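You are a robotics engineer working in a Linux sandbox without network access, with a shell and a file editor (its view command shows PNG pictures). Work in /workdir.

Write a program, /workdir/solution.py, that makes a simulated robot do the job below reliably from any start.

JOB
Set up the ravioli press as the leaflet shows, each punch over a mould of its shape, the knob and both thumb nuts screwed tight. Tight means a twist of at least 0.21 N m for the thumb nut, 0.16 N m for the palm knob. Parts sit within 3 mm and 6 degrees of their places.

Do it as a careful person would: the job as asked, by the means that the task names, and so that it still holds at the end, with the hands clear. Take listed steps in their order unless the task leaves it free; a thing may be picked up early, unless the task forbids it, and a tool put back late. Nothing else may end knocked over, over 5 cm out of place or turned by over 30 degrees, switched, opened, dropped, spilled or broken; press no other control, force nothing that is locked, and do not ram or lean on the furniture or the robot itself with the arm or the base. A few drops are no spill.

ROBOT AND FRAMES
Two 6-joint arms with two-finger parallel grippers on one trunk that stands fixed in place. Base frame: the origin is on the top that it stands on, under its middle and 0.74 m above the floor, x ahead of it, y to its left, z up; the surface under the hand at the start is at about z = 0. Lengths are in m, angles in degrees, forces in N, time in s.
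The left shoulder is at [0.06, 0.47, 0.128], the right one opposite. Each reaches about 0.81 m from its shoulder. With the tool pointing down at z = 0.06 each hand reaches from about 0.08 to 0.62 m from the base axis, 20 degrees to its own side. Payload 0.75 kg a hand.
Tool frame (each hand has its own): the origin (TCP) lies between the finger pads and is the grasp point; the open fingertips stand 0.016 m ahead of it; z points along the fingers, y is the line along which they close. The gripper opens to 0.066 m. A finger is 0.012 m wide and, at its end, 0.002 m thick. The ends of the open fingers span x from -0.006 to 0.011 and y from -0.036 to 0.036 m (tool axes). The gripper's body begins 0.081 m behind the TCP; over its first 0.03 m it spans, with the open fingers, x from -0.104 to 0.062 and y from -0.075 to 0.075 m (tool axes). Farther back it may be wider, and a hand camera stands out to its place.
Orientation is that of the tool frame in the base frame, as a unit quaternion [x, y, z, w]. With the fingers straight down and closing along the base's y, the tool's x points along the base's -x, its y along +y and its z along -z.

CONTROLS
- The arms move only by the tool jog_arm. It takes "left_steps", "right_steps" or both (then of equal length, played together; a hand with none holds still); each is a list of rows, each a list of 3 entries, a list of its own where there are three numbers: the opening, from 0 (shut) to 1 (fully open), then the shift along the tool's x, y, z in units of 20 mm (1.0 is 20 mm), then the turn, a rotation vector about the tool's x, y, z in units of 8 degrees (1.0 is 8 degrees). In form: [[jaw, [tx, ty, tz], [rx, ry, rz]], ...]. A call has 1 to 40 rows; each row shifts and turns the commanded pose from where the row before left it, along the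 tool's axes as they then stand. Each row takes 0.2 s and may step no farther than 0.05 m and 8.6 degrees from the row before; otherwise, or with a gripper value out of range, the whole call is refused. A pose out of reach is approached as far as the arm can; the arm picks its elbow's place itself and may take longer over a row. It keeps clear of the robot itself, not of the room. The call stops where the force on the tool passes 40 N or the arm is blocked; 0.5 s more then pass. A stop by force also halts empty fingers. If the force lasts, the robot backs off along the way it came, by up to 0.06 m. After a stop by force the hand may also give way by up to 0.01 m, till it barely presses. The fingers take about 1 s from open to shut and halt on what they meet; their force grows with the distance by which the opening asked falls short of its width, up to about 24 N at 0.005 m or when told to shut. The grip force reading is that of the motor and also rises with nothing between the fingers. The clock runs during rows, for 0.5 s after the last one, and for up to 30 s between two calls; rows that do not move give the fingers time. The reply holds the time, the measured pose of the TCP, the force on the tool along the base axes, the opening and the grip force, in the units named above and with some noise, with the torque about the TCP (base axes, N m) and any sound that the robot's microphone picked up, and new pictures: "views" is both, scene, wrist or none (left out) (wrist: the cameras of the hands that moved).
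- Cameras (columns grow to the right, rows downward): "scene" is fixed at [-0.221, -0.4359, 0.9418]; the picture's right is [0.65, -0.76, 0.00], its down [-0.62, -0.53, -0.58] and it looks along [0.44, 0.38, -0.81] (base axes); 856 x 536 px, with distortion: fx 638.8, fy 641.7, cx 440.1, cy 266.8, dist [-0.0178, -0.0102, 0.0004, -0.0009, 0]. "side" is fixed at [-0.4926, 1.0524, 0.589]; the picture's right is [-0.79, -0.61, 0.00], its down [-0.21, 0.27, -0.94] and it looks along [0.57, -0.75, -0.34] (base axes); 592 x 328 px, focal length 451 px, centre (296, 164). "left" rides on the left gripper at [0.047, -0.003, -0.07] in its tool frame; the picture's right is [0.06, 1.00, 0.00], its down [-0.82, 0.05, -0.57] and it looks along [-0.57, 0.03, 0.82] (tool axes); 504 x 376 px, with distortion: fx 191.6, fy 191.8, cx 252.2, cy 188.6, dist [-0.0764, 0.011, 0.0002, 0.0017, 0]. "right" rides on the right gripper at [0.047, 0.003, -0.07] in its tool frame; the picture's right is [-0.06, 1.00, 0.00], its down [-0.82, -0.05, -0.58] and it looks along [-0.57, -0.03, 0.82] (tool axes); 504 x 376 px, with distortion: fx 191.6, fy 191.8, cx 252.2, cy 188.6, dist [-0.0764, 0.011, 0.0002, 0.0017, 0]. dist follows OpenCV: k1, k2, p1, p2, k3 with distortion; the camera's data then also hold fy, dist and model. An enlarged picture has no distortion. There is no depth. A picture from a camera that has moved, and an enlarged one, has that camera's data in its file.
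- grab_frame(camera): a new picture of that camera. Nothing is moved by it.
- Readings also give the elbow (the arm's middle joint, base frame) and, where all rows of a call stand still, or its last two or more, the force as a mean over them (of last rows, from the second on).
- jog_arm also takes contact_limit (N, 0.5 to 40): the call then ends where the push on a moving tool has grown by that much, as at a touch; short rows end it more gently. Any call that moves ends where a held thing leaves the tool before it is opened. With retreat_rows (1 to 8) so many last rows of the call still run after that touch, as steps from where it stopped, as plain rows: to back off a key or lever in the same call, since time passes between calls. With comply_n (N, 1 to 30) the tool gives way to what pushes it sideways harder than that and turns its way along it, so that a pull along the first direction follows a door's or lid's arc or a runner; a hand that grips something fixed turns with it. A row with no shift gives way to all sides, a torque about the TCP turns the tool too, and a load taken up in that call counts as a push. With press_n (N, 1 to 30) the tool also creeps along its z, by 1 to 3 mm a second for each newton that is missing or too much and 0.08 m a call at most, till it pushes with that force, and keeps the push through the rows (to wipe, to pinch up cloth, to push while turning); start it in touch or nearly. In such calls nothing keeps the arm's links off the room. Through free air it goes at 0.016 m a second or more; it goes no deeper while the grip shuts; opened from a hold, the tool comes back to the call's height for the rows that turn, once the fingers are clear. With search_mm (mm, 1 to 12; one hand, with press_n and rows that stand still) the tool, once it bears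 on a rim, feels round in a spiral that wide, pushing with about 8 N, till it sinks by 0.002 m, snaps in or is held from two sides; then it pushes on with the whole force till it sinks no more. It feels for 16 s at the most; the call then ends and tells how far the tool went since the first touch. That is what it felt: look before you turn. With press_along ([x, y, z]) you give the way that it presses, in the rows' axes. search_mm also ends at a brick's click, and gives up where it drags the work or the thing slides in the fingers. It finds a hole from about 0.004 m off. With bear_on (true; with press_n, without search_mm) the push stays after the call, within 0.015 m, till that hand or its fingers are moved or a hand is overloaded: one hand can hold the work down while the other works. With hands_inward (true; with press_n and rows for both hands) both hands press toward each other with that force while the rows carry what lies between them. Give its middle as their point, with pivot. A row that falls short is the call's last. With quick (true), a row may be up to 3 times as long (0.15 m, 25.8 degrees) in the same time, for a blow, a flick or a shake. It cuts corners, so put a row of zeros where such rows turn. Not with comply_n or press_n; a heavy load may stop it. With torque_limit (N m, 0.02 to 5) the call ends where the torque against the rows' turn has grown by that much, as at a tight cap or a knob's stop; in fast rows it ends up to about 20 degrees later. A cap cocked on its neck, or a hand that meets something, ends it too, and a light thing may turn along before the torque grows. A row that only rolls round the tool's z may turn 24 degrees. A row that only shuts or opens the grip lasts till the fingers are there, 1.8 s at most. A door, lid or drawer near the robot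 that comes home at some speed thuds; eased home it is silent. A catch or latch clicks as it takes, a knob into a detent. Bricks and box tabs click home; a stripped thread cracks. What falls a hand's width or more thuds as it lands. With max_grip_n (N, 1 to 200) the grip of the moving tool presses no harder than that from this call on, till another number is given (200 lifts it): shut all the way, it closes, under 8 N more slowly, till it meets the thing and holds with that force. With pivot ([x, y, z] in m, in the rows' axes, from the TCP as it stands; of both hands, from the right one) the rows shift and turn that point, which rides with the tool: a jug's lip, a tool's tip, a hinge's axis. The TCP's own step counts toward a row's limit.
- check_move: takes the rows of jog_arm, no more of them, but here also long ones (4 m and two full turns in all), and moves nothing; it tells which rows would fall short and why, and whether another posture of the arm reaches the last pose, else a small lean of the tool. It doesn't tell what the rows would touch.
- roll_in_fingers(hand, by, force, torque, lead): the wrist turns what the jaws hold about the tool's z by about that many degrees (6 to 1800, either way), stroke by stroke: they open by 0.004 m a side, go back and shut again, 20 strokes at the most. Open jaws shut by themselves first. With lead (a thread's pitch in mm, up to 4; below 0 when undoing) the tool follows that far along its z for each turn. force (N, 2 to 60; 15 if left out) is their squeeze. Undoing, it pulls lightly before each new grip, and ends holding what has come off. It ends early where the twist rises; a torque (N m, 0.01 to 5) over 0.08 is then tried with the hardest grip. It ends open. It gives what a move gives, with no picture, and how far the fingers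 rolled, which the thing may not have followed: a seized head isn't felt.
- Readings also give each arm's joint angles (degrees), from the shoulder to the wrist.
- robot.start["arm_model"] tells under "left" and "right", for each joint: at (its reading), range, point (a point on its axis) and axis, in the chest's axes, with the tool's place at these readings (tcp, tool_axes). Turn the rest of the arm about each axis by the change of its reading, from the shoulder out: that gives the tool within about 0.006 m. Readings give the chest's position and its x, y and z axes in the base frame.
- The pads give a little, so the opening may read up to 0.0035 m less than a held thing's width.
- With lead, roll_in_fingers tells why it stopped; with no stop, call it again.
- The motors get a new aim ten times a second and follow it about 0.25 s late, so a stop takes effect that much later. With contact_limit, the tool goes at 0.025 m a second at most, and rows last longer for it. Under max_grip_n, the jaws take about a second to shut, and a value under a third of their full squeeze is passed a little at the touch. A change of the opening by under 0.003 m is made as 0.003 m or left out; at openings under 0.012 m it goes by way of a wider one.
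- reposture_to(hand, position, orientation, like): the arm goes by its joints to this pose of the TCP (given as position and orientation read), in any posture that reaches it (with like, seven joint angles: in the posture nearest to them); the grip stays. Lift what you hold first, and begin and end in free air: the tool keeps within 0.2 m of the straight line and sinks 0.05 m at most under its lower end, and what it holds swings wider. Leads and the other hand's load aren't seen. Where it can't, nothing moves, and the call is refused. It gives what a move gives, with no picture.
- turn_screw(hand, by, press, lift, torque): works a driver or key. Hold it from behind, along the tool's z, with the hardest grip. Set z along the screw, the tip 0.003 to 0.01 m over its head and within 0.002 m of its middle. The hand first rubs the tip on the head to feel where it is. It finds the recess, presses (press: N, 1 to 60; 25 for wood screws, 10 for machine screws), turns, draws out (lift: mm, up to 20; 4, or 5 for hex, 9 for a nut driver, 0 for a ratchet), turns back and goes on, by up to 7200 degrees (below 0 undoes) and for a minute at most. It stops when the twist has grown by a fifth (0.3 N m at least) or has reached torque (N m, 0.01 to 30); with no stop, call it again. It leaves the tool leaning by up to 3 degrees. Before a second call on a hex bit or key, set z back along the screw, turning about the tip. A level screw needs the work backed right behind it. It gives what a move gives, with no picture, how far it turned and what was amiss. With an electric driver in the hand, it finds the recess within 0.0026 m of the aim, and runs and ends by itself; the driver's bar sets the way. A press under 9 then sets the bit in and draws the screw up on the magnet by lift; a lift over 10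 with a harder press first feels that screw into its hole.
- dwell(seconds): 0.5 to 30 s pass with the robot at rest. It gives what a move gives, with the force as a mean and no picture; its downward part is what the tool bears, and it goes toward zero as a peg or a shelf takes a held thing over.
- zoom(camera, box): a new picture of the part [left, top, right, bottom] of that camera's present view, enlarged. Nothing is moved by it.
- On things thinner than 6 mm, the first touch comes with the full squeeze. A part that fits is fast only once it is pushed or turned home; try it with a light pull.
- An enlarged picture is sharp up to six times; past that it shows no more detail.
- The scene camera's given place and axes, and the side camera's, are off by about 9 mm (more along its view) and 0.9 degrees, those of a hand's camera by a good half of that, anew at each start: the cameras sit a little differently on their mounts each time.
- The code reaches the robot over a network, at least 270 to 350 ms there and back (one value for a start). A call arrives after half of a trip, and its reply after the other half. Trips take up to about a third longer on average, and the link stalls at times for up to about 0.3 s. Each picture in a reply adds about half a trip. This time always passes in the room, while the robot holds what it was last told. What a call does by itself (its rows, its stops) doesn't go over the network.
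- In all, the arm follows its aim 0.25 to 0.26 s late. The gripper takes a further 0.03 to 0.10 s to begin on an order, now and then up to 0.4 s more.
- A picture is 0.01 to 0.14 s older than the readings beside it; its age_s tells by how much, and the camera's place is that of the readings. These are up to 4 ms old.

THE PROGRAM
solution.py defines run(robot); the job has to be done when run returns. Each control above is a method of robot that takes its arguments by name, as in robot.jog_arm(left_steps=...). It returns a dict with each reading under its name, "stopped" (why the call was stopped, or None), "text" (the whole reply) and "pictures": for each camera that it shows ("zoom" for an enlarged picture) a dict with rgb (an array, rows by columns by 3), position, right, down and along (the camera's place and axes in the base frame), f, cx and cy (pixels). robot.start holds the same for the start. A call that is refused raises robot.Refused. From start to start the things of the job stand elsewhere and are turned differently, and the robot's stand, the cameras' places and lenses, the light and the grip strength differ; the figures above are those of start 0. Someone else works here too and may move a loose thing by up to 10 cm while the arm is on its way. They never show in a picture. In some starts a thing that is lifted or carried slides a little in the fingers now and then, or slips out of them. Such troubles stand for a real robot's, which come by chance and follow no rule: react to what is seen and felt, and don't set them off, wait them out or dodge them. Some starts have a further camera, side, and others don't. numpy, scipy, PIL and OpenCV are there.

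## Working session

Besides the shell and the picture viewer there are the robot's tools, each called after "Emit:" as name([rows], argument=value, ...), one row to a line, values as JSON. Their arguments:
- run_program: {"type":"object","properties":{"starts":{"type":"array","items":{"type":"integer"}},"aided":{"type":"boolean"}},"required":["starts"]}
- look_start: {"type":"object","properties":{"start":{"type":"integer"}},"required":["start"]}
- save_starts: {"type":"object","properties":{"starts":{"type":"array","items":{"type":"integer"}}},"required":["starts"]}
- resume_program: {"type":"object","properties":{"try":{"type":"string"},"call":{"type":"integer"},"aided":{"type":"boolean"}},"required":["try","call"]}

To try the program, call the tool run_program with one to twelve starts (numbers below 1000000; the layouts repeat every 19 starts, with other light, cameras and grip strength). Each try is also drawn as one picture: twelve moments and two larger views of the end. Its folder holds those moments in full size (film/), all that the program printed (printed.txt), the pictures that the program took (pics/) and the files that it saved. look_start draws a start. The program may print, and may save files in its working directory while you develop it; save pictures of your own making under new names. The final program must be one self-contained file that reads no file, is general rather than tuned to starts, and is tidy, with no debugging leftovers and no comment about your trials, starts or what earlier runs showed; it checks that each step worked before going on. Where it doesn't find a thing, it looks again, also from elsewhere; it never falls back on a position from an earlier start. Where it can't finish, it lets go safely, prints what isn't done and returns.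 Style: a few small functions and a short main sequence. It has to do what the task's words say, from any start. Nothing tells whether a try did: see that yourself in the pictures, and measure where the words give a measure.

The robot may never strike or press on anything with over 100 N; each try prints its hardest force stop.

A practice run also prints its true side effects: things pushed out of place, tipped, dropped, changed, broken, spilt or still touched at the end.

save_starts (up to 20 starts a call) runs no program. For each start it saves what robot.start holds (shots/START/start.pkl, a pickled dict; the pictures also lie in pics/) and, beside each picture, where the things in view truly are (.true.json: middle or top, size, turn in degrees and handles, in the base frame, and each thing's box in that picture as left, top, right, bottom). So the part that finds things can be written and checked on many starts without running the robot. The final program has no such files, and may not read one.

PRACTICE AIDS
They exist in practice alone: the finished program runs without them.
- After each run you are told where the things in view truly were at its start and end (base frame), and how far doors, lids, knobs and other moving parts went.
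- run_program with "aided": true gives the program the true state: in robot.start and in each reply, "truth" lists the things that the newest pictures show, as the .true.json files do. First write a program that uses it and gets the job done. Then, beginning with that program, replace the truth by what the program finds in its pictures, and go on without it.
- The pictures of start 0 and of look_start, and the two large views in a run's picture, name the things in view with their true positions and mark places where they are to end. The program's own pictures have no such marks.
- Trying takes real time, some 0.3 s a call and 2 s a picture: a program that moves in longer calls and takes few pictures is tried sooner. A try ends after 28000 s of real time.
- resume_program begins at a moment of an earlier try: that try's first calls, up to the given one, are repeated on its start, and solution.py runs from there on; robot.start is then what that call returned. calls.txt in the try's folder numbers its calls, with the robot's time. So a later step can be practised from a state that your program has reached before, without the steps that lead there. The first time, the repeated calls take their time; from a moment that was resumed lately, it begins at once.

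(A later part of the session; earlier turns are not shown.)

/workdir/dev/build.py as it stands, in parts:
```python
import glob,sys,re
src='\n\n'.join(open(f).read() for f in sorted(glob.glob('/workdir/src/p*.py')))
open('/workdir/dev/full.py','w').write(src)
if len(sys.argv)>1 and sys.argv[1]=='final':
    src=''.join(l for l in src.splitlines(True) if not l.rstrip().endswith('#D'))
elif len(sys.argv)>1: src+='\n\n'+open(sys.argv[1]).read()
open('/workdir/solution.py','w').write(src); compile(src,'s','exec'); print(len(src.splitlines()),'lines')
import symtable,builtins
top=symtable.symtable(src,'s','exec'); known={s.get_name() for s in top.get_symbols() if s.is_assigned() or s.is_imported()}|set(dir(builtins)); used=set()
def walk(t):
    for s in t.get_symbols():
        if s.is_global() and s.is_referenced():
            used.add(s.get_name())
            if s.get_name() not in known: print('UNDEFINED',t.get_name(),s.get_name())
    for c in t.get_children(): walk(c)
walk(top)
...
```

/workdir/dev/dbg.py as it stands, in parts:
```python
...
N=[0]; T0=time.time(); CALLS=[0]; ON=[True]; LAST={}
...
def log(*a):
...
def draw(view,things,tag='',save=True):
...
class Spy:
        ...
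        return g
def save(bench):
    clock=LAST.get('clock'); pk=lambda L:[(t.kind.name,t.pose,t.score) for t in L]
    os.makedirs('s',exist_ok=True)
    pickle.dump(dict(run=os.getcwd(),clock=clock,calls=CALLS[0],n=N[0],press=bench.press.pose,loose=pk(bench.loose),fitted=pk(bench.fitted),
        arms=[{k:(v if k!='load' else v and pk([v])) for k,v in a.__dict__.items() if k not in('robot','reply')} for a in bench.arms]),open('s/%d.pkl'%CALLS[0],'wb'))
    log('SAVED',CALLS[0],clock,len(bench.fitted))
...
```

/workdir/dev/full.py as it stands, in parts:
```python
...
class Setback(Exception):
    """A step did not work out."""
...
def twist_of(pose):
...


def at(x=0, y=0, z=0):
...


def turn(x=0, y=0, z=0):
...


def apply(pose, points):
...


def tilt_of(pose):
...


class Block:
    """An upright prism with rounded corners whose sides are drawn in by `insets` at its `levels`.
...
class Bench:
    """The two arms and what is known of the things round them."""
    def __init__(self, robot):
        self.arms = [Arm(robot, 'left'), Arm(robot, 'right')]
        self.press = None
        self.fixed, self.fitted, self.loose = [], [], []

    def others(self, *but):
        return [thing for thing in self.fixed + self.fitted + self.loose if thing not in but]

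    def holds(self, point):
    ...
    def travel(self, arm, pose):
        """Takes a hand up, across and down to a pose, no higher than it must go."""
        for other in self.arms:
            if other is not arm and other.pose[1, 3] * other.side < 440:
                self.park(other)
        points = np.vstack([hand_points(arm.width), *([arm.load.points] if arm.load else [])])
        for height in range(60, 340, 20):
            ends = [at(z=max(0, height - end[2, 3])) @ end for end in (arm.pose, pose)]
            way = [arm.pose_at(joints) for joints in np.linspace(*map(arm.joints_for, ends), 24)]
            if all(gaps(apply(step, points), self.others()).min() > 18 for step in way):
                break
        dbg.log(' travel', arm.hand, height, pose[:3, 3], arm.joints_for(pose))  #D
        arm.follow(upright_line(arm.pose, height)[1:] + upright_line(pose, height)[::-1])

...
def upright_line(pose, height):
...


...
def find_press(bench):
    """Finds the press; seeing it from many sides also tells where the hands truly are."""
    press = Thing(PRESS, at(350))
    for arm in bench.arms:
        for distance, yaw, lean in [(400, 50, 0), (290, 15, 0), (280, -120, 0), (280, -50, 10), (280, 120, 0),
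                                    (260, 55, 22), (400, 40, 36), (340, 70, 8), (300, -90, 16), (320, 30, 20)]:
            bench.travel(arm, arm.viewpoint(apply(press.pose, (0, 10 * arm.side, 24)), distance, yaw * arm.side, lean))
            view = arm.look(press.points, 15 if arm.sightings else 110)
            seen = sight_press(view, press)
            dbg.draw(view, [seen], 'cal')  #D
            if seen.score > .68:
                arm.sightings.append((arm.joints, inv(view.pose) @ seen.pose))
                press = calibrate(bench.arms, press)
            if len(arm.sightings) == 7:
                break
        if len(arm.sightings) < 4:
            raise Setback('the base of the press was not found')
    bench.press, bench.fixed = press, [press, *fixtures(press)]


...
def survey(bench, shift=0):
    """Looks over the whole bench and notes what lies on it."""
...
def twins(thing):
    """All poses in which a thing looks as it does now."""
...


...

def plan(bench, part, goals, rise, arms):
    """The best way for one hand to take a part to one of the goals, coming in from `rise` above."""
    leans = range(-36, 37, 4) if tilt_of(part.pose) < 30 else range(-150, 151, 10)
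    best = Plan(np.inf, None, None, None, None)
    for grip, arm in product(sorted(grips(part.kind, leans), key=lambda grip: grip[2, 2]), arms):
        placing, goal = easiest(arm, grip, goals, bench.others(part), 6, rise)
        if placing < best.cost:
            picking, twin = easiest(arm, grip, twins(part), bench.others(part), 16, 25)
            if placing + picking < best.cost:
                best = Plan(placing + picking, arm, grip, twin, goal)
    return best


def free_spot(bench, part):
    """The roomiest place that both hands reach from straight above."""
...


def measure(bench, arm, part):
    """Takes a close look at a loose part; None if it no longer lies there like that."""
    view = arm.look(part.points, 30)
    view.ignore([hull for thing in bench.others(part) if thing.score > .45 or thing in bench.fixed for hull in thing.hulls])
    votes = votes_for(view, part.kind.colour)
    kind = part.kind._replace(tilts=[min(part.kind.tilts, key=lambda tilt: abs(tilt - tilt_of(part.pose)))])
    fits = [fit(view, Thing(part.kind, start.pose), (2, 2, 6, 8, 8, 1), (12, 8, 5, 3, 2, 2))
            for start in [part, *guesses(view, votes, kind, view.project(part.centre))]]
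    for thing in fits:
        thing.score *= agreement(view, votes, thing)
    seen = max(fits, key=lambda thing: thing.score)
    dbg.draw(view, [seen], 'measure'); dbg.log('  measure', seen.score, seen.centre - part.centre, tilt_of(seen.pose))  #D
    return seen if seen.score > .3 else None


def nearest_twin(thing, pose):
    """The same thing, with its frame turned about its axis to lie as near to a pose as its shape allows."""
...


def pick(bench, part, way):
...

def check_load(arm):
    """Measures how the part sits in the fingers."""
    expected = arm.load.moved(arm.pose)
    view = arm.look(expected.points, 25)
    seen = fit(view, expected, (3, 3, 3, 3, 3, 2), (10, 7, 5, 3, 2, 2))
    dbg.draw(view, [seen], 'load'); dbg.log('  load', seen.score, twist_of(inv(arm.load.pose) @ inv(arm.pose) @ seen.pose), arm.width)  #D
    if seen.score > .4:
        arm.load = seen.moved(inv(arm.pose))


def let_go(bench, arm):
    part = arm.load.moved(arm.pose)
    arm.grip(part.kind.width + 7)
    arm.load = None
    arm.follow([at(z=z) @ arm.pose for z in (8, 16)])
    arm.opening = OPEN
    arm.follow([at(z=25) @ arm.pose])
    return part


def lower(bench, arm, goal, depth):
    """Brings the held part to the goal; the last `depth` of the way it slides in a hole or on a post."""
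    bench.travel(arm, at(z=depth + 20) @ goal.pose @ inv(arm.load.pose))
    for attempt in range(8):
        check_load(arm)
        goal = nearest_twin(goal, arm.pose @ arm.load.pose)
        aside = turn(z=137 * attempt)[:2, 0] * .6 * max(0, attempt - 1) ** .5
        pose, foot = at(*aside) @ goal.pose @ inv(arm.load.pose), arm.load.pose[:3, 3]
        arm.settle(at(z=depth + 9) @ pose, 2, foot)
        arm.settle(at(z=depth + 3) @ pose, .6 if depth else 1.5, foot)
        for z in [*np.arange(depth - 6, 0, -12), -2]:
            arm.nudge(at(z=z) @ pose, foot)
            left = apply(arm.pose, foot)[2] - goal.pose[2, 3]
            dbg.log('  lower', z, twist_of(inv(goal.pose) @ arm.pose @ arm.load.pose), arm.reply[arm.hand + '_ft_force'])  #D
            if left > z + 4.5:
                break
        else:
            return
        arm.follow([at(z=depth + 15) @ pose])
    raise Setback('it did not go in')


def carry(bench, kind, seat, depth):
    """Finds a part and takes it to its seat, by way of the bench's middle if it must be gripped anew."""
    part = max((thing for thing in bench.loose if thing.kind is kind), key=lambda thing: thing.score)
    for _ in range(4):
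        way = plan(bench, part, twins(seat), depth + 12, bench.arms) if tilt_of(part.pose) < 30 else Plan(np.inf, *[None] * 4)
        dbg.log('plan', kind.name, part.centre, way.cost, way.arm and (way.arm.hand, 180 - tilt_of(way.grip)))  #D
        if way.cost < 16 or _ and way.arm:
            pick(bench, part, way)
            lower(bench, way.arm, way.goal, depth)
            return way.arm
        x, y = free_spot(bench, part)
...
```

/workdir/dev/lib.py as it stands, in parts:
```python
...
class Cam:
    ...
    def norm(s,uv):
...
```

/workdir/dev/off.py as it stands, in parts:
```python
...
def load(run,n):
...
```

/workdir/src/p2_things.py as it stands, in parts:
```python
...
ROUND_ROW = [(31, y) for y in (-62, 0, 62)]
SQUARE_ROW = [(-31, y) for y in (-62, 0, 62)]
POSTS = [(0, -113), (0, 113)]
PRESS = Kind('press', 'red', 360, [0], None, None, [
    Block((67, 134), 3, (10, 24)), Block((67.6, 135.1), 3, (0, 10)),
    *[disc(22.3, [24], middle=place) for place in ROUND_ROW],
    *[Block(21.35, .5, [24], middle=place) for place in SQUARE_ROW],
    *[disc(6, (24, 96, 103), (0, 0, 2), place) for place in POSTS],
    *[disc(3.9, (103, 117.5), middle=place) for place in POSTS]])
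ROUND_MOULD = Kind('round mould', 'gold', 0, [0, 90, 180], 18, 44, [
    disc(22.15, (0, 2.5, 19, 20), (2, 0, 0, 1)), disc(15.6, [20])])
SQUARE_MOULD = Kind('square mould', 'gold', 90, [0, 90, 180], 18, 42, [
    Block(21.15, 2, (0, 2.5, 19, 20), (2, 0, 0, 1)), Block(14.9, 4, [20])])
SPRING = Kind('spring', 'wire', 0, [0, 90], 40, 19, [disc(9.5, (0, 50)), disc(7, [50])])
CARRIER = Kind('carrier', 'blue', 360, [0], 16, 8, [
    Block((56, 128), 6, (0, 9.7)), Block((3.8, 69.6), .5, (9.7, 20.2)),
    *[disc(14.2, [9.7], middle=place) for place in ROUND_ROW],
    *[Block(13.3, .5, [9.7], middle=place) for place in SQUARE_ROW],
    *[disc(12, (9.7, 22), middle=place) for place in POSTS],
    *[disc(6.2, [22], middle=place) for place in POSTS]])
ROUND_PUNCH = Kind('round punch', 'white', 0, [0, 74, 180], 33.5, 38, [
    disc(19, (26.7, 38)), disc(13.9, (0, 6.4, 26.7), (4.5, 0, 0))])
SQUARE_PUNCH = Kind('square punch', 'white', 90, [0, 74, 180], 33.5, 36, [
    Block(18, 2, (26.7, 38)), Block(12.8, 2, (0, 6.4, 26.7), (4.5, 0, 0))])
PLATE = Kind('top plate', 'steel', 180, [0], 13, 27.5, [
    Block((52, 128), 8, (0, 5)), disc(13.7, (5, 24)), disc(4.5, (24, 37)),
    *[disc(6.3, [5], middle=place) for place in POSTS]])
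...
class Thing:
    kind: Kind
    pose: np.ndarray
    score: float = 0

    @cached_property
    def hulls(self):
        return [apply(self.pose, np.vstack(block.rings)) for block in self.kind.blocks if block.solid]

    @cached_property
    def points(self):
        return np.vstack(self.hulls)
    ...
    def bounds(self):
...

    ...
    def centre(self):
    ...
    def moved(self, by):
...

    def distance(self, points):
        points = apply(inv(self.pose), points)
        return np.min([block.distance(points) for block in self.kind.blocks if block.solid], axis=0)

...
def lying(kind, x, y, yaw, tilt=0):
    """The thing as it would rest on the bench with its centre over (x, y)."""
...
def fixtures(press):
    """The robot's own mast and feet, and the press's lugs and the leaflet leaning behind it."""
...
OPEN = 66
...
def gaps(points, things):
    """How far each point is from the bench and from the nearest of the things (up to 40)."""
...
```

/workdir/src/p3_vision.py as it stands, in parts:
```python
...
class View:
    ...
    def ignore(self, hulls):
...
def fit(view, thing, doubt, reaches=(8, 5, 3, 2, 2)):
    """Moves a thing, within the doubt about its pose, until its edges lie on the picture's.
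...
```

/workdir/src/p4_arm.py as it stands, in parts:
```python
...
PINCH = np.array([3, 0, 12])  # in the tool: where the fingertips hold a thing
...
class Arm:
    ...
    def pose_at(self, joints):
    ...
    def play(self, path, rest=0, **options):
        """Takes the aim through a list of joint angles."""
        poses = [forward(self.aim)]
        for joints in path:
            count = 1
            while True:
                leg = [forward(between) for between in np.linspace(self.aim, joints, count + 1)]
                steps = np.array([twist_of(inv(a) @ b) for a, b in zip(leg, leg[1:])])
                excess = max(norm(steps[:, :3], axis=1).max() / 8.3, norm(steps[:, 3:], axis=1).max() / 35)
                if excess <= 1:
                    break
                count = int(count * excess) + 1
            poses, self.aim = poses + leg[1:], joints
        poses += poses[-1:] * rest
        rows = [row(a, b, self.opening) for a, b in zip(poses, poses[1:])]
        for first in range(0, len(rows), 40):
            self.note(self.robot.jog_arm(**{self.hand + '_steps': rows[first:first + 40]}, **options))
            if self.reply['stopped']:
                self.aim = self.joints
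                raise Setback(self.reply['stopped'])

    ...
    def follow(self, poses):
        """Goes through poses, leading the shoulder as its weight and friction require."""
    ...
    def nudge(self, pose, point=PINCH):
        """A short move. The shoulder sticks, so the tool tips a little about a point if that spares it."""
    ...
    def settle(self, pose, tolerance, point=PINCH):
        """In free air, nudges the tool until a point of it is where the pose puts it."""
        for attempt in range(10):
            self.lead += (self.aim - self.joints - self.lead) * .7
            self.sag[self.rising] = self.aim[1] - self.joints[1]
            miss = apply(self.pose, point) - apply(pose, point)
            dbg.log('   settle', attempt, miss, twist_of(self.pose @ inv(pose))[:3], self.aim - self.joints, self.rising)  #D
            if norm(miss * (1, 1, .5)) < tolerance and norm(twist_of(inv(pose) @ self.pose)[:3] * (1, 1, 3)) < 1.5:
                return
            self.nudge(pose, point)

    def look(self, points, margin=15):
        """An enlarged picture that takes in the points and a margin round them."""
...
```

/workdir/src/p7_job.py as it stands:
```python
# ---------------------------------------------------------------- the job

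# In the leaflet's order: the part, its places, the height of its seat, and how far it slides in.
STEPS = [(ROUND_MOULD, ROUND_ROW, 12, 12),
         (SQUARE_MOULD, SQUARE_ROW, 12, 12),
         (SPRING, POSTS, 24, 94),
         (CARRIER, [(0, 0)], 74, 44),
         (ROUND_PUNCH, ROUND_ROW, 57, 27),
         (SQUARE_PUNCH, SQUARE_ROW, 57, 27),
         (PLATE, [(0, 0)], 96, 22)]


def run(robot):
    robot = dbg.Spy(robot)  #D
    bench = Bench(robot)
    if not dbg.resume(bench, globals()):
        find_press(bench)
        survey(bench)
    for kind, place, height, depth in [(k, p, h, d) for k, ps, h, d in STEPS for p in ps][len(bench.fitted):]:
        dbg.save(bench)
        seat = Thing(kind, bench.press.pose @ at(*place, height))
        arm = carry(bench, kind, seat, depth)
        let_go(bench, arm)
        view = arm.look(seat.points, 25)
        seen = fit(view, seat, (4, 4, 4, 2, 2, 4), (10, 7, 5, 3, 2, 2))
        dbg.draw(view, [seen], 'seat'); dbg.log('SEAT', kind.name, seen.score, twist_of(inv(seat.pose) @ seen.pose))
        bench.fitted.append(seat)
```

```bash
cd /workdir && python - <<'E'
import re
def sub(f,a,b,n=1):
    s=open(f).read(); assert s.count(a)>=1,(f,a); open(f,'w').write(s.replace(a,b) if n==0 else s.replace(a,b,n))
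open('dev/ed.py','w').write('''def sub(f,a,b,n=1):
    import glob
    f=glob.glob('/workdir/src/p%d*'%f)[0] if isinstance(f,int) else f
    s=open(f).read(); assert s.count(a)>=1,(f,a); assert n==0 or s.count(a)==1,('multi',f,a); open(f,'w').write(s.replace(a,b))
def put(f,name,text):
    """replace a top-level def or a method by name"""
    import glob,re
    f=glob.glob('/workdir/src/p%d*'%f)[0]; L=open(f).read().split('\\n')
    i=[k for k,l in enumerate(L) if re.match(r'\\s*def %s\\('%name,l)]; assert len(i)==1,(name,i); i=i[0]
    ind=len(L[i])-len(L[i].lstrip()); j=i+1
    while j<len(L) and (not L[j].strip() or len(L[j])-len(L[j].lstrip())>ind): j+=1
    if text:
        while not L[j-1].strip(): j-=1
    open(f,'w').write('\\n'.join(L[:i]+(text.strip('\\n').split('\\n') if text else [])+L[j:]))
''')
import sys; sys.path.insert(0,'dev')
from ed import *
sub(1,'''    def distance(self, points):
        """Roughly''','''    def shifted(self, x, y, z):
        return Block(self.core + self.corner, self.corner, np.add(self.levels, z), self.insets,
                     np.add(self.middle, (x, y)))

    def distance(self, points):
        """Roughly''')
sub(2,"[0, 90, 180], 18, 44","[0, 90, 180], 12, 44")
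sub(2,"[0, 90, 180], 18, 42","[0, 90, 180], 12, 42")
sub(2,"33.5, 38","33, 38"); sub(2,"33.5, 36","33, 36")
sub(5,'''        self.press = None
        self.fixed, self.fitted, self.loose = [], [], []

    def others(self, *but):
        return [thing for thing in self.fixed + self.fitted + self.loose if thing not in but]
''','''        self.press = Thing(PRESS, at(350))
        self.fixed, self.loose = [], []

    def others(self, *but):
        return [thing for thing in [self.press] + self.fixed + self.loose if thing not in but]

    def build_in(self, kind, place):
        blocks = self.press.kind.blocks + [block.shifted(*place) for block in kind.blocks]
        self.press = Thing(PRESS._replace(blocks=blocks), self.press.pose)
''')
sub(2,"    score: float = 0","    score: float = 1")
sub(5,'''        for height in range(60, 340, 20):
            ends = [at(z=max(0, height - end[2, 3])) @ end for end in (arm.pose, pose)]
            way = [arm.pose_at(joints) for joints in np.linspace(*map(arm.joints_for, ends), 24)]
            if all(gaps(apply(step, points), self.others()).min() > 18 for step in way):
                break
''','''        for height in range(80, 340, 20):
            ends = [at(z=max(0, height - end[2, 3])) @ end for end in (arm.pose, pose)]
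            way = [apply(arm.pose_at(joints), points) for joints in np.linspace(*map(arm.joints_for, ends), 24)]
            if all(step[:, 2].min() > 55 and gaps(step, self.others()).min() > 18 for step in way):
                break
''')
sub(5,'''    press = Thing(PRESS, at(350))
    for arm''','''    press = bench.press
    for arm''')
sub(5,"press, [press, *fixtures(press)]","press, fixtures(press)")
sub(4,'''        for attempt in range(10):
            self.lead +=''','''        for attempt in range(14):
            self.lead +=''')
sub(4,'''            if norm(miss * (1, 1, .5)) < tolerance and norm(twist_of(inv(pose) @ self.pose)[:3] * (1, 1, 3)) < 1.5:
                return
            self.nudge(pose, point)
''','''            askew = twist_of(inv(pose) @ self.pose)[:3]
            if max(norm(miss * (1, 1, .5)) / tolerance, norm(askew * (1, 1, 2.5)) / 1.5) < 1 + (attempt / 10) ** 2:
                return
            self.nudge(pose, point)
        raise Setback('the hand did not get to its place')
''')
sub(4,'''            if self.reply['stopped']:
                self.aim''','''            dbg.raw(self, len(rows))  #D
            if self.reply['stopped']:
                self.aim''')
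sub(6,"if thing.score > .45 or thing in bench.fixed for","if thing.score > .45 for")
put(6,'check_load','''
def check_load(arm):
    """Measures how the part sits in the fingers, where it may have slid or swung."""
    expected, pivot = arm.load.moved(arm.pose), arm.pose @ at(*PINCH)
    view = arm.look(expected.points, 25)
    starts = [expected.moved(pivot @ turn(y=swing) @ inv(pivot) @ at(z=-slide))
              for swing, slide in product((0, -6, 6, -13, 13), (0, 3, 6, 9))]
    seen = max((fit(view, start, (3, 3, 3, 3, 3, 3), (10, 7, 5, 3, 2, 2)) for start in starts),
               key=lambda thing: thing.score - norm(twist_of(inv(expected.pose) @ thing.pose)) / 150)
    dbg.draw(view, [seen], 'load'); dbg.log('  load', view.n, seen.score, twist_of(inv(expected.pose) @ seen.pose), arm.width)  #D
    if seen.score < .3:
        raise Setback('it no longer sits in the fingers as it did')
    arm.load = seen.moved(inv(arm.pose))


def drift(bench, arm):
    """How the press lies shifted as this hand, in its present posture, sees it."""
    view = arm.look([arm.pose[:3, 3]], 200)
    view.ignore(arm.load.moved(arm.pose).hulls if arm.load else [])
    seen = fit(view, bench.press, (.1, .1, .1, 1, 1, 1), (5, 4, 3, 2, 2))
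    dbg.draw(view, [seen], 'drift'); dbg.log('  drift', view.n, seen.score, twist_of(at(*-arm.pose[:3, 3]) @ seen.pose @ inv(bench.press.pose) @ at(*arm.pose[:3, 3])))  #D
    return seen.pose @ inv(bench.press.pose)
''')
put(6,'lower','''
def lower(bench, arm, goal, depth):
    """Brings the held part to the goal; the last `depth` of the way it slides in a hole or on a post."""
    bench.travel(arm, at(z=depth + 20) @ goal.pose @ inv(arm.load.pose))
    for attempt in range(6):
        check_load(arm)
        due = nearest_twin(goal.moved(drift(bench, arm)) if depth else goal, arm.pose @ arm.load.pose)
        aside = turn(z=137 * attempt)[:2, 0] * .8 * max(0, attempt - 1) ** .5
        pose, foot = at(*aside) @ due.pose @ inv(arm.load.pose), arm.load.pose[:3, 3]
        arm.settle(at(z=depth + 9) @ pose, 2.5, foot)
        arm.settle(at(z=depth + 3) @ pose, .7 if depth else 1.5, foot)
        for z in [*np.arange(depth - 7, 3, -12), -2]:
            arm.nudge(at(z=z) @ pose, foot)
            left = apply(arm.pose, foot)[2] - due.pose[2, 3]
            dbg.log('  lower', z, twist_of(inv(due.pose) @ arm.pose @ arm.load.pose), arm.reply[arm.hand + '_ft_force'])  #D
            if left > z + 4.5:
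                break
        else:
            return
        arm.follow(upright_line(arm.pose, pose[2, 3] + depth + 15)[1:])
    raise Setback('it did not go in')


def put_aside(bench, part):
    """The best way to take a part to the bench's middle, upright if that can be done."""
    x, y = free_spot(bench, part)
    for tilt in part.kind.tilts:
        way = plan(bench, part, [lying(part.kind, x, y, yaw, tilt) for yaw in range(0, 360, 30)], 20)
        if way:
            return way
    raise Setback('no hand can get at it')
''')
put(6,'carry','''
def fetch(bench, seat, depth):
    """Picks up a part for a seat, by way of the bench's middle if it must be gripped anew."""
    for relays in range(4):
        parts = [thing for thing in bench.loose if thing.kind is seat.kind]
        if not parts:
            raise Setback('it was not found')
        part = max(parts, key=lambda thing: thing.score)
        way = tilt_of(part.pose) < 30 and plan(bench, part, twins(seat), depth + 12)
        dbg.log('plan', part.kind.name, part.centre, tilt_of(part.pose), way and (way.cost, way.arm.hand, round(180 - tilt_of(way.grip))))  #D
        if way and (way.cost < 16 or relays):
            pick(bench, part, way)
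            return way
        way = put_aside(bench, part)
        dbg.log('relay', way.goal.centre, tilt_of(way.goal.pose), way.cost, way.arm.hand, 180 - tilt_of(way.grip))  #D
        pick(bench, part, way)
        lower(bench, way.arm, way.goal, 0)
        bench.loose.append(let_go(way.arm))
    raise Setback('no grip was found for it')
''')
sub(6,'''def let_go(bench, arm):
    part = arm.load.moved(arm.pose)''','''def let_go(arm):
    part = Thing(arm.load.kind, arm.pose @ arm.load.pose)''')
sub(6,"def plan(bench, part, goals, rise, arms):","def plan(bench, part, goals, rise):")
sub(6,"grip[2, 2]), arms):","grip[2, 2]), bench.arms):")
sub(6,'''twin, goal)
    return best''','''twin, goal)
    return best if best.arm else None''')
open('src/p7_job.py','w').write('''# ---------------------------------------------------------------- the job

# place: where the part ends on the press; drop: how far above that it is let go; depth: how far it has slid in by then.
Step = namedtuple('Step', 'kind place drop depth')

LEAFLET = [*[Step(ROUND_MOULD, (x, y, 12), 5, 7) for x, y in ROUND_ROW],
           *[Step(SQUARE_MOULD, (x, y, 12), 5, 7) for x, y in SQUARE_ROW],
           *[Step(SPRING, (x, y, 24), 5, 89) for x, y in POSTS],
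           Step(CARRIER, (0, 0, 74), 0, 44),
           *[Step(ROUND_PUNCH, (x, y, 57), 1, 26) for x, y in ROUND_ROW],
           *[Step(SQUARE_PUNCH, (x, y, 57), 1, 26) for x, y in SQUARE_ROW],
           Step(PLATE, (0, 0, 96), 0, 22)]


def seated(bench, arm, seat):
    """Whether a close look shows a part in its seat."""
    view = arm.look(seat.points, 25)
    seen = max((fit(view, seat.moved(at(z=z)), (4, 4, 4, 2, 2, 4), (10, 7, 5, 3, 2, 2)) for z in (0, -4, 4)), key=lambda thing: thing.score)
    off = twist_of(inv(seat.pose) @ seen.pose)
    dbg.draw(view, [seen], 'seat'); dbg.log('SEAT', view.n, seat.kind.name, seen.score, off)  #D
    return True


def recover(bench, shift):
    """Puts down what is held, lifts the hands and looks over the bench anew."""
    for arm in bench.arms:
        if arm.load and arm.width > 2:
            bench.travel(arm, at(z=30) @ arm.pose)
            goal = arm.load.moved(arm.pose)
            goal = goal.moved(at(*free_spot(bench, goal) - goal.centre[:2], -goal.bounds[0, 2]))
            lower(bench, arm, goal, 0)
            let_go(arm)
        arm.load, arm.opening = None, OPEN
    survey(bench, shift)


def do_step(bench, step):
    seat = Thing(step.kind, bench.press.pose @ at(*step.place))
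    for shift in (30, -30, 0):
        try:
            way = fetch(bench, seat.moved(at(z=step.drop)), step.depth)
            lower(bench, way.arm, way.goal, step.depth)
            let_go(way.arm)
            if seated(bench, way.arm, seat):
                return bench.build_in(step.kind, step.place)
        except Setback as setback:
            dbg.log('SETBACK', step.kind.name, setback)  #D
        recover(bench, shift)
    raise Setback('gave up')


def run(robot):
    robot = dbg.Spy(robot)  #D
    bench = Bench(robot)
    done = dbg.resume(bench, globals())
    if done is None:
        find_press(bench)
        survey(bench)
    for number in range(done or 0, len(LEAFLET)):
        dbg.save(bench, number)
        do_step(bench, LEAFLET[number])
    dbg.save(bench, len(LEAFLET))
''')
s=open('dev/dbg.py').read()
s=s[:s.index('def save(bench)')]+'''def raw(arm,n):
    if ON[0]: open('raw.txt','a').write(' '.join('%.3f'%x for x in [CALLS[0],arm.side,n,*arm.aim,*arm.joints,arm.width,*arm.reply[arm.hand+'_ft_force']])+'\\n')
def save(bench,done):
    clock=LAST.get('clock'); pk=lambda L:[(t.kind.name,t.pose,t.score) for t in L]
    os.makedirs('s',exist_ok=True)
    pickle.dump(dict(run=os.getcwd(),clock=clock,calls=CALLS[0],n=N[0],press=bench.press.pose,loose=pk(bench.loose),done=done,
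        arms=[{k:(v if k!='load' else v and pk([v])) for k,v in a.__dict__.items() if k not in('robot','reply')} for a in bench.arms]),open('s/%d.pkl'%CALLS[0],'wb'))
    log('SAVED',CALLS[0],clock,done)
def restore(bench,G,f):
    d=pickle.load(open(f,'rb')); K={k.name:k for k in G.values() if isinstance(k,G['Kind'])}; un=lambda L:[G['Thing'](K[n],p,s) for n,p,s in L]
    bench.press=G['Thing'](K['press'],d['press']); bench.fixed=G['fixtures'](bench.press); bench.loose=un(d['loose'])
    for st in G['LEAFLET'][:d['done']]: bench.build_in(st.kind,st.place)
    for a,x in zip(bench.arms,d['arms']):
        a.__dict__.update(x); a.load=a.load and un(a.load)[0]
    CALLS[0]=d['calls']; N[0]=d['n']; return d['done']
def resume(bench,G):
    if bench.arms[0].robot.start.get('clock',1)==0: return None
    return restore(bench,G,open('/workdir/dev/resume.txt').read().strip())
'''
open('dev/dbg.py','w').write(s)
E
python dev/build.py
```

```text
967 lines
```

Emit:
run_program(starts=[69,78,83,85])

```text
start 69: the program crashed; ended at 1308 s after 733 calls; force stops 0; side effects: none; picture: runs/014_start69/film.png
truly, at the start (base frame, m): round mould middle [0.238, -0.005, 0.01], turned 130.0 degrees; round punch middle [0.416, -0.153, 0.019], turned -131.0 degrees; round mould middle [0.158, -0.04, 0.01], turned -175.0 degrees; round punch middle [0.489, -0.014, 0.019], turned 179.0 degrees; round mould middle [0.132, -0.252, 0.01], turned 102.0 degrees; round punch middle [0.606, -0.289, 0.019], turned 127.0 degrees; square mould middle [0.206, -0.168, 0.01], turned 176.0 degrees; square punch middle [0.317, -0.162, 0.019], turned -46.0 degrees; square mould middle [0.279, -0.296, 0.01], turned 93.0 degrees; square punch middle [0.184, -0.405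, 0.019], turned -88.0 degrees; square mould middle [0.559, -0.364, 0.01], turned -78.0 degrees; square punch middle [0.282, -0.371, 0.019], turned -24.0 degrees; punch carrier middle [0.163, 0.295, 0.011], turned 1.0 degrees; top plate middle [0.532, 0.318, 0.019], turned -171.0 degrees; coil spring middle [0.193, 0.186, 0.025], turned 158.0 degrees; coil spring middle [0.286, 0.16, 0.025], turned 123.0 degrees
truly, at the end (base frame, m): round mould middle [0.412, 0.0, 0.022], turned 112.0 degrees; round punch middle [0.416, -0.153, 0.019], turned -131.0 degrees; round mould middle [0.411, -0.062, 0.022], turned 123.0 degrees; round punch middle [0.489, -0.014, 0.019], turned 179.0 degrees; round mould middle [0.41, 0.062, 0.022], turned 146.0 degrees; round punch middle [0.606, -0.289, 0.019], turned 127.0 degrees; square mould middle [0.349, 0.0, 0.022], turned 180.0 degrees; square punch middle [0.317, -0.162, 0.019], turned -46.0 degrees; square mould middle [0.349, -0.062, 0.022], turned -180.0 degrees; square punch middle [0.184, -0.405, 0.019], turned -88.0 degrees; square mould middle [0.349, 0.063, 0.022], turned 0.0 degrees; square punch middle [0.282, -0.371, 0.019], turned -24.0 degrees; punch carrier middle [0.163, 0.295, 0.011], turned 1.0 degrees; top plate middle [0.532, 0.318, 0.019], turned -171.0 degrees; coil spring middle [0.379, -0.113, 0.047], turned 88.0 degrees; coil spring middle [0.38, 0.114, 0.047], turned 116.0 degrees
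Traceback (most recent call last):
  File "solution.py", line 966, in run
    do_step(bench, LEAFLET[number])
    ~~~~~~~^^^^^^^^^^^^^^^^^^^^^^^^
  File "solution.py", line 954, in do_step
    raise Setback('gave up')
<run_path>.Setback: gave up

start 78: the program crashed; ended at 0 s after 0 calls; force stops 0; side effects: none; picture: runs/014_start78/film.png
truly, at the start (base frame, m): round mould middle [0.202, -0.021, 0.01], turned -58.0 degrees; round punch middle [0.65, -0.279, 0.019], turned -72.0 degrees; round mould middle [0.1, -0.306, 0.01], turned -174.0 degrees; round punch middle [0.476, -0.305, 0.021], turned -90.0 degrees; round mould middle [0.323, -0.364, 0.01], turned -84.0 degrees; round punch middle [0.561, -0.299, 0.019], turned 117.0 degrees; square mould middle [0.337, -0.214, 0.01], turned -12.0 degrees; square punch middle [0.476, -0.243, 0.021], turned -90.0 degrees; square mould middle [0.221, -0.224, 0.01], turned -12.0 degrees; square punch middle [0.072, -0.239, 0.019], turned 152.0 degrees; square mould middle [0.268, -0.294, 0.01], turned -16.0 degrees; square punch middle [0.429, -0.17, 0.019], turned 107.0 degrees; punch carrier middle [0.19, 0.274, 0.011], turned -100.0 degrees; top plate middle [0.457, 0.317, 0.019], turned -89.0 degrees; coil spring middle [0.486, 0.055, 0.025], turned 113.0 degrees; coil spring middle [0.212, -0.084, 0.025], turned 149.0 degrees
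truly, at the end (base frame, m): round mould middle [0.202, -0.021, 0.01], turned -58.0 degrees; round punch middle [0.65, -0.279, 0.019], turned -72.0 degrees; round mould middle [0.1, -0.306, 0.01], turned -174.0 degrees; round punch middle [0.476, -0.305, 0.021], turned -90.0 degrees; round mould middle [0.323, -0.364, 0.01], turned -84.0 degrees; round punch middle [0.561, -0.299, 0.019], turned 117.0 degrees; square mould middle [0.337, -0.214, 0.01], turned -12.0 degrees; square punch middle [0.476, -0.243, 0.021], turned -90.0 degrees; square mould middle [0.221, -0.224, 0.01], turned -12.0 degrees; square punch middle [0.072, -0.239, 0.019], turned 152.0 degrees; square mould middle [0.268, -0.294, 0.01], turned -16.0 degrees; square punch middle [0.429, -0.17, 0.019], turned 107.0 degrees; punch carrier middle [0.19, 0.274, 0.011], turned -100.0 degrees; top plate middle [0.457, 0.317, 0.019], turned -89.0 degrees; coil spring middle [0.486, 0.055, 0.025], turned 113.0 degrees; coil spring middle [0.212, -0.084, 0.025], turned 149.0 degrees
615, in travel
    self.park(other)
    ~~~~~~~~~^^^^^^^
  File "solution.py", line 626, in park
    self.travel(arm, at(300, 500 * arm.side, 280) @ DOWN)
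    ~~~~~~~~~~~^^^^^^^^^^^^^^^^^^^^^^^^^^^^^^^^^^^^^^^^^^
  File "solution.py", line 615, in travel
    self.park(other)
    ~~~~~~~~~^^^^^^^
  File "solution.py", line 626, in park
    self.travel(arm, at(300, 500 * arm.side, 280) @ DOWN)
    ~~~~~~~~~~~^^^^^^^^^^^^^^^^^^^^^^^^^^^^^^^^^^^^^^^^^^
  File "solution.py", line 615, in travel
    self.park(other)
    ~~~~~~~~~^^^^^^^
  File "solution.py", line 626, in park
    self.travel(arm, at(300, 500 * arm.side, 280) @ DOWN)
    ~~~~~~~~~~~^^^^^^^^^^^^^^^^^^^^^^^^^^^^^^^^^^^^^^^^^^
  File "solution.py", line 615, in travel
    self.park(other)
    ~~~~~~~~~^^^^^^^
  File "solution.py", line 626, in park
    self.travel(arm, at(300, 500 * arm.side, 280) @ DOWN)
    ~~~~~~~~~~~^^^^^^^^^^^^^^^^^^^^^^^^^^^^^^^^^^^^^^^^^^
  File "solution.py", line 615, in travel
    self.park(other)
    ~~~~~~~~~^^^^^^^
  File "solution.py", line 626, in park
    self.travel(arm, at(300, 500 * arm.side, 280) @ DOWN)
    ~~~~~~~~~~~^^^^^^^^^^^^^^^^^^^^^^^^^^^^^^^^^^^^^^^^^^
  File "solution.py", line 615, in travel
    self.park(other)
    ~~~~~~~~~^^^^^^^
  File "solution.py", line 626, in park
    self.travel(arm, at(300, 500 * arm.side, 280) @ DOWN)
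    ~~~~~~~~~~~^^^^^^^^^^^^^^^^^^^^^^^^^^^^^^^^^^^^^^^^^^
  File "solution.py", line 615, in travel
    self.park(other)
    ~~~~~~~~~^^^^^^^
  File "solution.py", line 626, in park
    self.travel(arm, at(300, 500 * arm.side, 280) @ DOWN)
    ~~~~~~~~~~~^^^^^^^^^^^^^^^^^^^^^^^^^^^^^^^^^^^^^^^^^^
  File "solution.py", line 615, in travel
    self.park(other)
    ~~~~~~~~~^^^^^^^
  File "solution.py", line 626, in park
    self.travel(arm, at(300, 500 * arm.side, 280) @ DOWN)
    ~~~~~~~~~~~^^^^^^^^^^^^^^^^^^^^^^^^^^^^^^^^^^^^^^^^^^
  File "solution.py", line 614, in travel
    if other is not arm and other.pose[1, 3] * other.side < 440:
                            ^^^^^^^^^^
  File "solution.py", line 491, in pose
    return self.pose_at(self.joints)
           ~~~~~~~~~~~~^^^^^^^^^^^^^
  File "solution.py", line 481, in pose_at
    return at(*self.errors[6:9]) @ self.shoulder @ forward(joints + self.errors[:6])
           ~~^^^^^^^^^^^^^^^^^^^
  File "solution.py", line 37, in at
    return motion((0, 0, 0, x, y, z))
  File "solution.py", line 26, in motion
    pose = np.eye(4)
RecursionError: maximum recursion depth exceeded

start 83: the program crashed; ended at 1148 s after 581 calls; force stops 0; side effects: none; picture: runs/014_start83/film.png
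truly, at the start (base frame, m): round mould middle [0.144, -0.004, 0.01], turned -108.0 degrees; round punch middle [0.63, -0.394, 0.019], turned -117.0 degrees; round mould middle [0.319, -0.21, 0.01], turned -20.0 degrees; round punch middle [0.18, -0.407, 0.019], turned -13.0 degrees; round mould middle [0.616, -0.258, 0.01], turned 162.0 degrees; round punch middle [0.183, -0.086, 0.019], turned 72.0 degrees; square mould middle [0.094, -0.217, 0.01], turned 46.0 degrees; square punch middle [0.545, -0.245, 0.019], turned 7.0 degrees; square mould middle [0.238, -0.206, 0.01], turned -97.0 degrees; square punch middle [0.292, -0.003, 0.019], turned 67.0 degrees; square mould middle [0.193, -0.306, 0.01], turned 24.0 degrees; square punch middle [0.357, -0.386, 0.019], turned -135.0 degrees; punch carrier middle [0.356, 0.326, 0.011], turned -82.0 degrees; top plate middle [0.511, 0.381, 0.019], turned 95.0 degrees; coil spring middle [0.197, 0.063, 0.025], turned -86.0 degrees; coil spring middle [0.149, 0.291, 0.025], turned 47.0 degrees
truly, at the end (base frame, m): 
Traceback (most recent call last):
  File "solution.py", line 966, in run
    do_step(bench, LEAFLET[number])
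    ~~~~~~~^^^^^^^^^^^^^^^^^^^^^^^^
  File "solution.py", line 954, in do_step
    raise Setback('gave up')
<run_path>.Setback: gave up

start 85: the program crashed; ended at 0 s after 0 calls; force stops 0; side effects: none; picture: runs/014_start85/film.png
truly, at the start (base frame, m): round mould middle [0.116, -0.106, 0.01], turned -94.0 degrees; round punch middle [0.548, -0.308, 0.019], turned -176.0 degrees; round mould middle [0.394, -0.181, 0.01], turned 0.0 degrees; round punch middle [0.643, -0.273, 0.019], turned 91.0 degrees; round mould middle [0.306, -0.192, 0.01], turned 6.0 degrees; round punch middle [0.477, -0.305, 0.021], turned -53.0 degrees; square mould middle [0.307, -0.404, 0.01], turned 50.0 degrees; square punch middle [0.484, -0.164, 0.019], turned -88.0 degrees; square mould middle [0.288, -0.274, 0.01], turned -14.0 degrees; square punch middle [0.25, -0.023, 0.019], turned -21.0 degrees; square mould middle [0.187, -0.364, 0.01], turned -110.0 degrees; square punch middle [0.625, -0.393, 0.019], turned -108.0 degrees; punch carrier middle [0.27, 0.352, 0.011], turned 96.0 degrees; top plate middle [0.456, 0.294, 0.019], turned -88.0 degrees; coil spring middle [0.259, -0.127, 0.025], turned -88.0 degrees; coil spring middle [0.176, -0.155, 0.025], turned -156.0 degrees
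truly, at the end (base frame, m): round mould middle [0.116, -0.106, 0.01], turned -94.0 degrees; round punch middle [0.548, -0.308, 0.019], turned -176.0 degrees; round mould middle [0.394, -0.181, 0.01], turned 0.0 degrees; round punch middle [0.643, -0.273, 0.019], turned 91.0 degrees; round mould middle [0.306, -0.192, 0.01], turned 6.0 degrees; round punch middle [0.477, -0.305, 0.021], turned -53.0 degrees; square mould middle [0.307, -0.404, 0.01], turned 50.0 degrees; square punch middle [0.484, -0.164, 0.019], turned -88.0 degrees; square mould middle [0.288, -0.274, 0.01], turned -14.0 degrees; square punch middle [0.25, -0.023, 0.019], turned -21.0 degrees; square mould middle [0.187, -0.364, 0.01], turned -110.0 degrees; square punch middle [0.625, -0.393, 0.019], turned -108.0 degrees; punch carrier middle [0.27, 0.352, 0.011], turned 96.0 degrees; top plate middle [0.456, 0.294, 0.019], turned -88.0 degrees; coil spring middle [0.259, -0.127, 0.025], turned -88.0 degrees; coil spring middle [0.176, -0.155, 0.025], turned -156.0 degrees
615, in travel
    self.park(other)
    ~~~~~~~~~^^^^^^^
  File "solution.py", line 626, in park
    self.travel(arm, at(300, 500 * arm.side, 280) @ DOWN)
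    ~~~~~~~~~~~^^^^^^^^^^^^^^^^^^^^^^^^^^^^^^^^^^^^^^^^^^
  File "solution.py", line 615, in travel
    self.park(other)
    ~~~~~~~~~^^^^^^^
  File "solution.py", line 626, in park
    self.travel(arm, at(300, 500 * arm.side, 280) @ DOWN)
    ~~~~~~~~~~~^^^^^^^^^^^^^^^^^^^^^^^^^^^^^^^^^^^^^^^^^^
  File "solution.py", line 615, in travel
    self.park(other)
    ~~~~~~~~~^^^^^^^
  File "solution.py", line 626, in park
    self.travel(arm, at(300, 500 * arm.side, 280) @ DOWN)
    ~~~~~~~~~~~^^^^^^^^^^^^^^^^^^^^^^^^^^^^^^^^^^^^^^^^^^
  File "solution.py", line 615, in travel
    self.park(other)
    ~~~~~~~~~^^^^^^^
  File "solution.py", line 626, in park
    self.travel(arm, at(300, 500 * arm.side, 280) @ DOWN)
    ~~~~~~~~~~~^^^^^^^^^^^^^^^^^^^^^^^^^^^^^^^^^^^^^^^^^^
  File "solution.py", line 615, in travel
    self.park(other)
    ~~~~~~~~~^^^^^^^
  File "solution.py", line 626, in park
    self.travel(arm, at(300, 500 * arm.side, 280) @ DOWN)
    ~~~~~~~~~~~^^^^^^^^^^^^^^^^^^^^^^^^^^^^^^^^^^^^^^^^^^
  File "solution.py", line 615, in travel
    self.park(other)
    ~~~~~~~~~^^^^^^^
  File "solution.py", line 626, in park
    self.travel(arm, at(300, 500 * arm.side, 280) @ DOWN)
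    ~~~~~~~~~~~^^^^^^^^^^^^^^^^^^^^^^^^^^^^^^^^^^^^^^^^^^
  File "solution.py", line 615, in travel
    self.park(other)
    ~~~~~~~~~^^^^^^^
  File "solution.py", line 626, in park
    self.travel(arm, at(300, 500 * arm.side, 280) @ DOWN)
    ~~~~~~~~~~~^^^^^^^^^^^^^^^^^^^^^^^^^^^^^^^^^^^^^^^^^^
  File "solution.py", line 615, in travel
    self.park(other)
    ~~~~~~~~~^^^^^^^
  File "solution.py", line 626, in park
    self.travel(arm, at(300, 500 * arm.side, 280) @ DOWN)
    ~~~~~~~~~~~^^^^^^^^^^^^^^^^^^^^^^^^^^^^^^^^^^^^^^^^^^
  File "solution.py", line 614, in travel
    if other is not arm and other.pose[1, 3] * other.side < 440:
                            ^^^^^^^^^^
  File "solution.py", line 491, in pose
    return self.pose_at(self.joints)
           ~~~~~~~~~~~~^^^^^^^^^^^^^
  File "solution.py", line 481, in pose_at
    return at(*self.errors[6:9]) @ self.shoulder @ forward(joints + self.errors[:6])
           ~~^^^^^^^^^^^^^^^^^^^
  File "solution.py", line 37, in at
    return motion((0, 0, 0, x, y, z))
  File "solution.py", line 26, in motion
    pose = np.eye(4)
RecursionError: maximum recursion depth exceeded
```

```bash
cd /workdir && python - <<'E'
import pickle,glob
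for s in range(19):
    d=pickle.load(open(f'shots/{s}/start.pkl','rb')); print(s,[round(x*1000) for x in d['left_position']],[round(x*1000) for x in d['right_position']],end=' | ')
E
echo; for s in 69 83; do echo == $s; grep -E "SEAT|SETBACK|!!|relay|plan" runs/014_start$s/log.txt | sed 's/np.float64//' | cut -c1-130; done
```

```text
0 [275, 94, 285] [396, -470, 279] | 1 [342, 242, 264] [285, -55, 262] | 2 [285, 57, 262] [305, -180, 264] | 3 [396, 470, 260] [400, -382, 264] | 4 [307, 178, 263] [271, -105, 305] | 5 [285, 367, 306] [300, -470, 326] | 6 [308, 177, 264] [341, -96, 262] | 7 [339, 104, 263] [396, -470, 261] | 8 [288, 39, 262] [282, -215, 303] | 9 [280, 78, 297] [318, -157, 263] | 10 [364, 293, 264] [341, -96, 262] | 11 [320, 154, 263] [342, -94, 261] | 12 [288, 35, 262] [396, -469, 256] | 13 [348, 71, 262] [287, -209, 319] | 14 [396, 469, 258] [325, -264, 264] | 15 [286, 52, 263] [295, -197, 264] | 16 [289, 29, 262] [311, -280, 264] | 17 [286, 52, 262] [276, -223, 315] | 18 [287, 46, 262] [374, -298, 264] | 
== 69
[58 85s] plan round mould [154.47 -47.39   9.79] 0.46 ((9.553105419606826), 'right', 0)
[103 154s] SEAT 36 round mould 0.82 [-0.13  0.2  -0.38 -0.19 -0.    1.05]
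[103 154s] plan round mould [234.41  -7.51   9.63] 0.54 ((9.898987702680227), 'right', 4)
[143 210s] SEAT 46 round mould 0.84 [-0.39  0.54  0.17  1.43  0.68  1.6 ]
[143 210s] plan round mould [ 128.27 -254.22    9.75] 0.69 None
[143 211s] relay [230. -20.  10.] 0.00 0.03 right 0.00
[160 234s] plan round mould [231.09 -20.59  10.92] 0.55 ((9.552147131563435), 'left', 0)
[181 267s] SEAT 52 round mould 0.83 [-0.26 -0.12  0.18  0.32  0.2   0.71]
[181 267s] plan square mould [ 273.8  -298.87    9.82] 0.54 ((9.662662798549372), 'right', 0)
[202 298s] SEAT 56 square mould 0.81 [-0.41  0.18  0.3   0.26  0.17  1.33]
[202 298s] plan square mould [ 201.97 -170.87    9.85] 0.17 ((9.58576262287312), 'right', 0)
[223 325s] SEAT 60 square mould 0.84 [-0.51  0.34 -0.05  0.74  0.25  1.83]
[223 325s] plan square mould [ 551.65 -367.69    9.87] 0.13 ((11.516899046075892), 'right', 8)
[271 394s] SEAT 68 square mould 0.66 [ 4.07 -0.4  -0.3   0.74  2.8   2.28]
[271 395s] plan spring [190.12 180.49  24.9 ] 3.22 ((8.04511334827652), 'right', 28)
[368 527s] SETBACK spring it did not go in
[408 580s] plan spring [284.75 153.71  24.96] 1.36 ((7.776127737373345), 'right', 24)
[477 688s] SETBACK spring it did not go in
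[517 744s] plan spring [224.76 -27.2   24.92] 0.86 ((0.21907580300592294), 'right', 0)
[585 850s] SEAT 134 spring 0.74 [ 1.12 -1.42 -0.65 -0.11  0.28  0.5 ]
[585 850s] plan spring [140.64   8.68  24.96] 1.06 ((0.21915747814269507), 'left', 0)
[637 927s] SEAT 142 spring 0.72 [-0.89 -1.17  0.17  0.52  0.15  0.55]
[637 927s] plan carrier [158.96 290.77  12.8 ] 0.38 ((2.0463289504460085), 'left', 12)
[639 930s] SETBACK carrier it was not where it had been
[669 974s] plan carrier [159.35 291.27  12.34] 0.40 ((2.08531068714335), 'left', 12)
[671 982s] SETBACK carrier it was not where it had been
[701 1024s] plan carrier [159.18 290.62  12.87] 0.25 ((2.0517883461906), 'left', 12)
[703 1031s] SETBACK carrier it was not where it had been
== 83
[58 89s] plan round mould [ 313.6  -212.42    9.87] 0.56 ((9.592194011154122), 'right', 0)
[82 125s] SEAT 32 round mould 0.85 [ 0.07 -0.16  0.17  0.92 -0.02  1.35]
[82 126s] plan round mould [ 610.53 -261.38    9.82] 0.69 None
[82 126s] relay [250. -70.  10.] 0.00 5.45 right 20.00
[103 163s] plan round mould [249.34 -70.28  11.4 ] 0.47 ((9.902273439037986), 'right', 4)
[123 188s] SEAT 38 round mould 0.80 [-0.36  0.29 -0.04  1.07 -0.12  1.63]
[123 188s] plan round mould [137.98  -5.44   9.65] 0.23 ((9.555495117830992), 'left', 0)
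[151 227s] SEAT 42 round mould 0.81 [ 0.28 -0.11 -0.15  0.25  0.02  1.3 ]
[151 227s] plan square mould [ 232.05 -209.28    9.93] 0.48 ((9.599183030395762), 'right', 0)
[179 262s] SEAT 46 square mould 0.80 [-0.39  0.16  0.04  0.46  0.08  1.25]
[179 263s] plan square mould [  87.85 -219.88    9.73] 0.10 ((9.85366031078525), 'right', 0)
[196 286s] SEAT 50 square mould 0.82 [ 0.4   0.12  0.01 -0.06  0.28  1.61]
[196 286s] plan square mould [ 185.95 -308.08    9.7 ] 0.42 ((11.835739297936616), 'right', 8)
[216 314s] SEAT 54 square mould 0.89 [-0.51  0.2   0.21  0.62  1.44  1.83]
[216 315s] plan spring [145.26 290.85  24.93] 2.24 ((13.626354470782749), 'left', 32)
[307 436s] SETBACK spring it did not go in
[347 504s] plan spring [191.81  61.48  24.88] 2.32 ((0.2429248418028206), 'right', 0)
[382 553s] SEAT 86 spring 0.60 [ 1.56 -1.41  0.62  0.37  0.79  2.37]
[382 553s] plan spring [186.81   4.64   9.46] 91.19 False
[382 554s] relay [190.   10.    9.5] 90.00 3.06 right 90.00
[404 581s] plan spring [189.92   8.8    9.81] 90.16 False
[404 581s] relay [190.  10.  25.] 0.00 27.43 right 60.00
[424 612s] plan spring [189.71  10.84  26.59] 0.27 ((0.2136817399053589), 'left', 0)
[427 619s] SETBACK spring it was not where it had been
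[457 662s] plan spring [199.24   0.84  24.94] 1.16 ((0.22014541333770407), 'left', 0)
[485 703s] SEAT 109 spring 0.55 [-1.13 -3.61 -0.07  2.2  -0.29  1.58]
[485 703s] plan carrier [351.38 323.41  14.17] 0.27 ((1.9520005424993232), 'left', 8)
[487 706s] SETBACK carrier it was not where it had been
[517 749s] plan carrier [351.42 323.22  14.19] 0.29 ((1.9549415761876014), 'left', 8)
[519 755s] SETBACK carrier it was not where it had been
[549 798s] plan carrier [352.   323.35  14.  ] 0.31 ((1.9653111656265247), 'left', 8)
[551 804s] SETBACK carrier it was not where it had been
```

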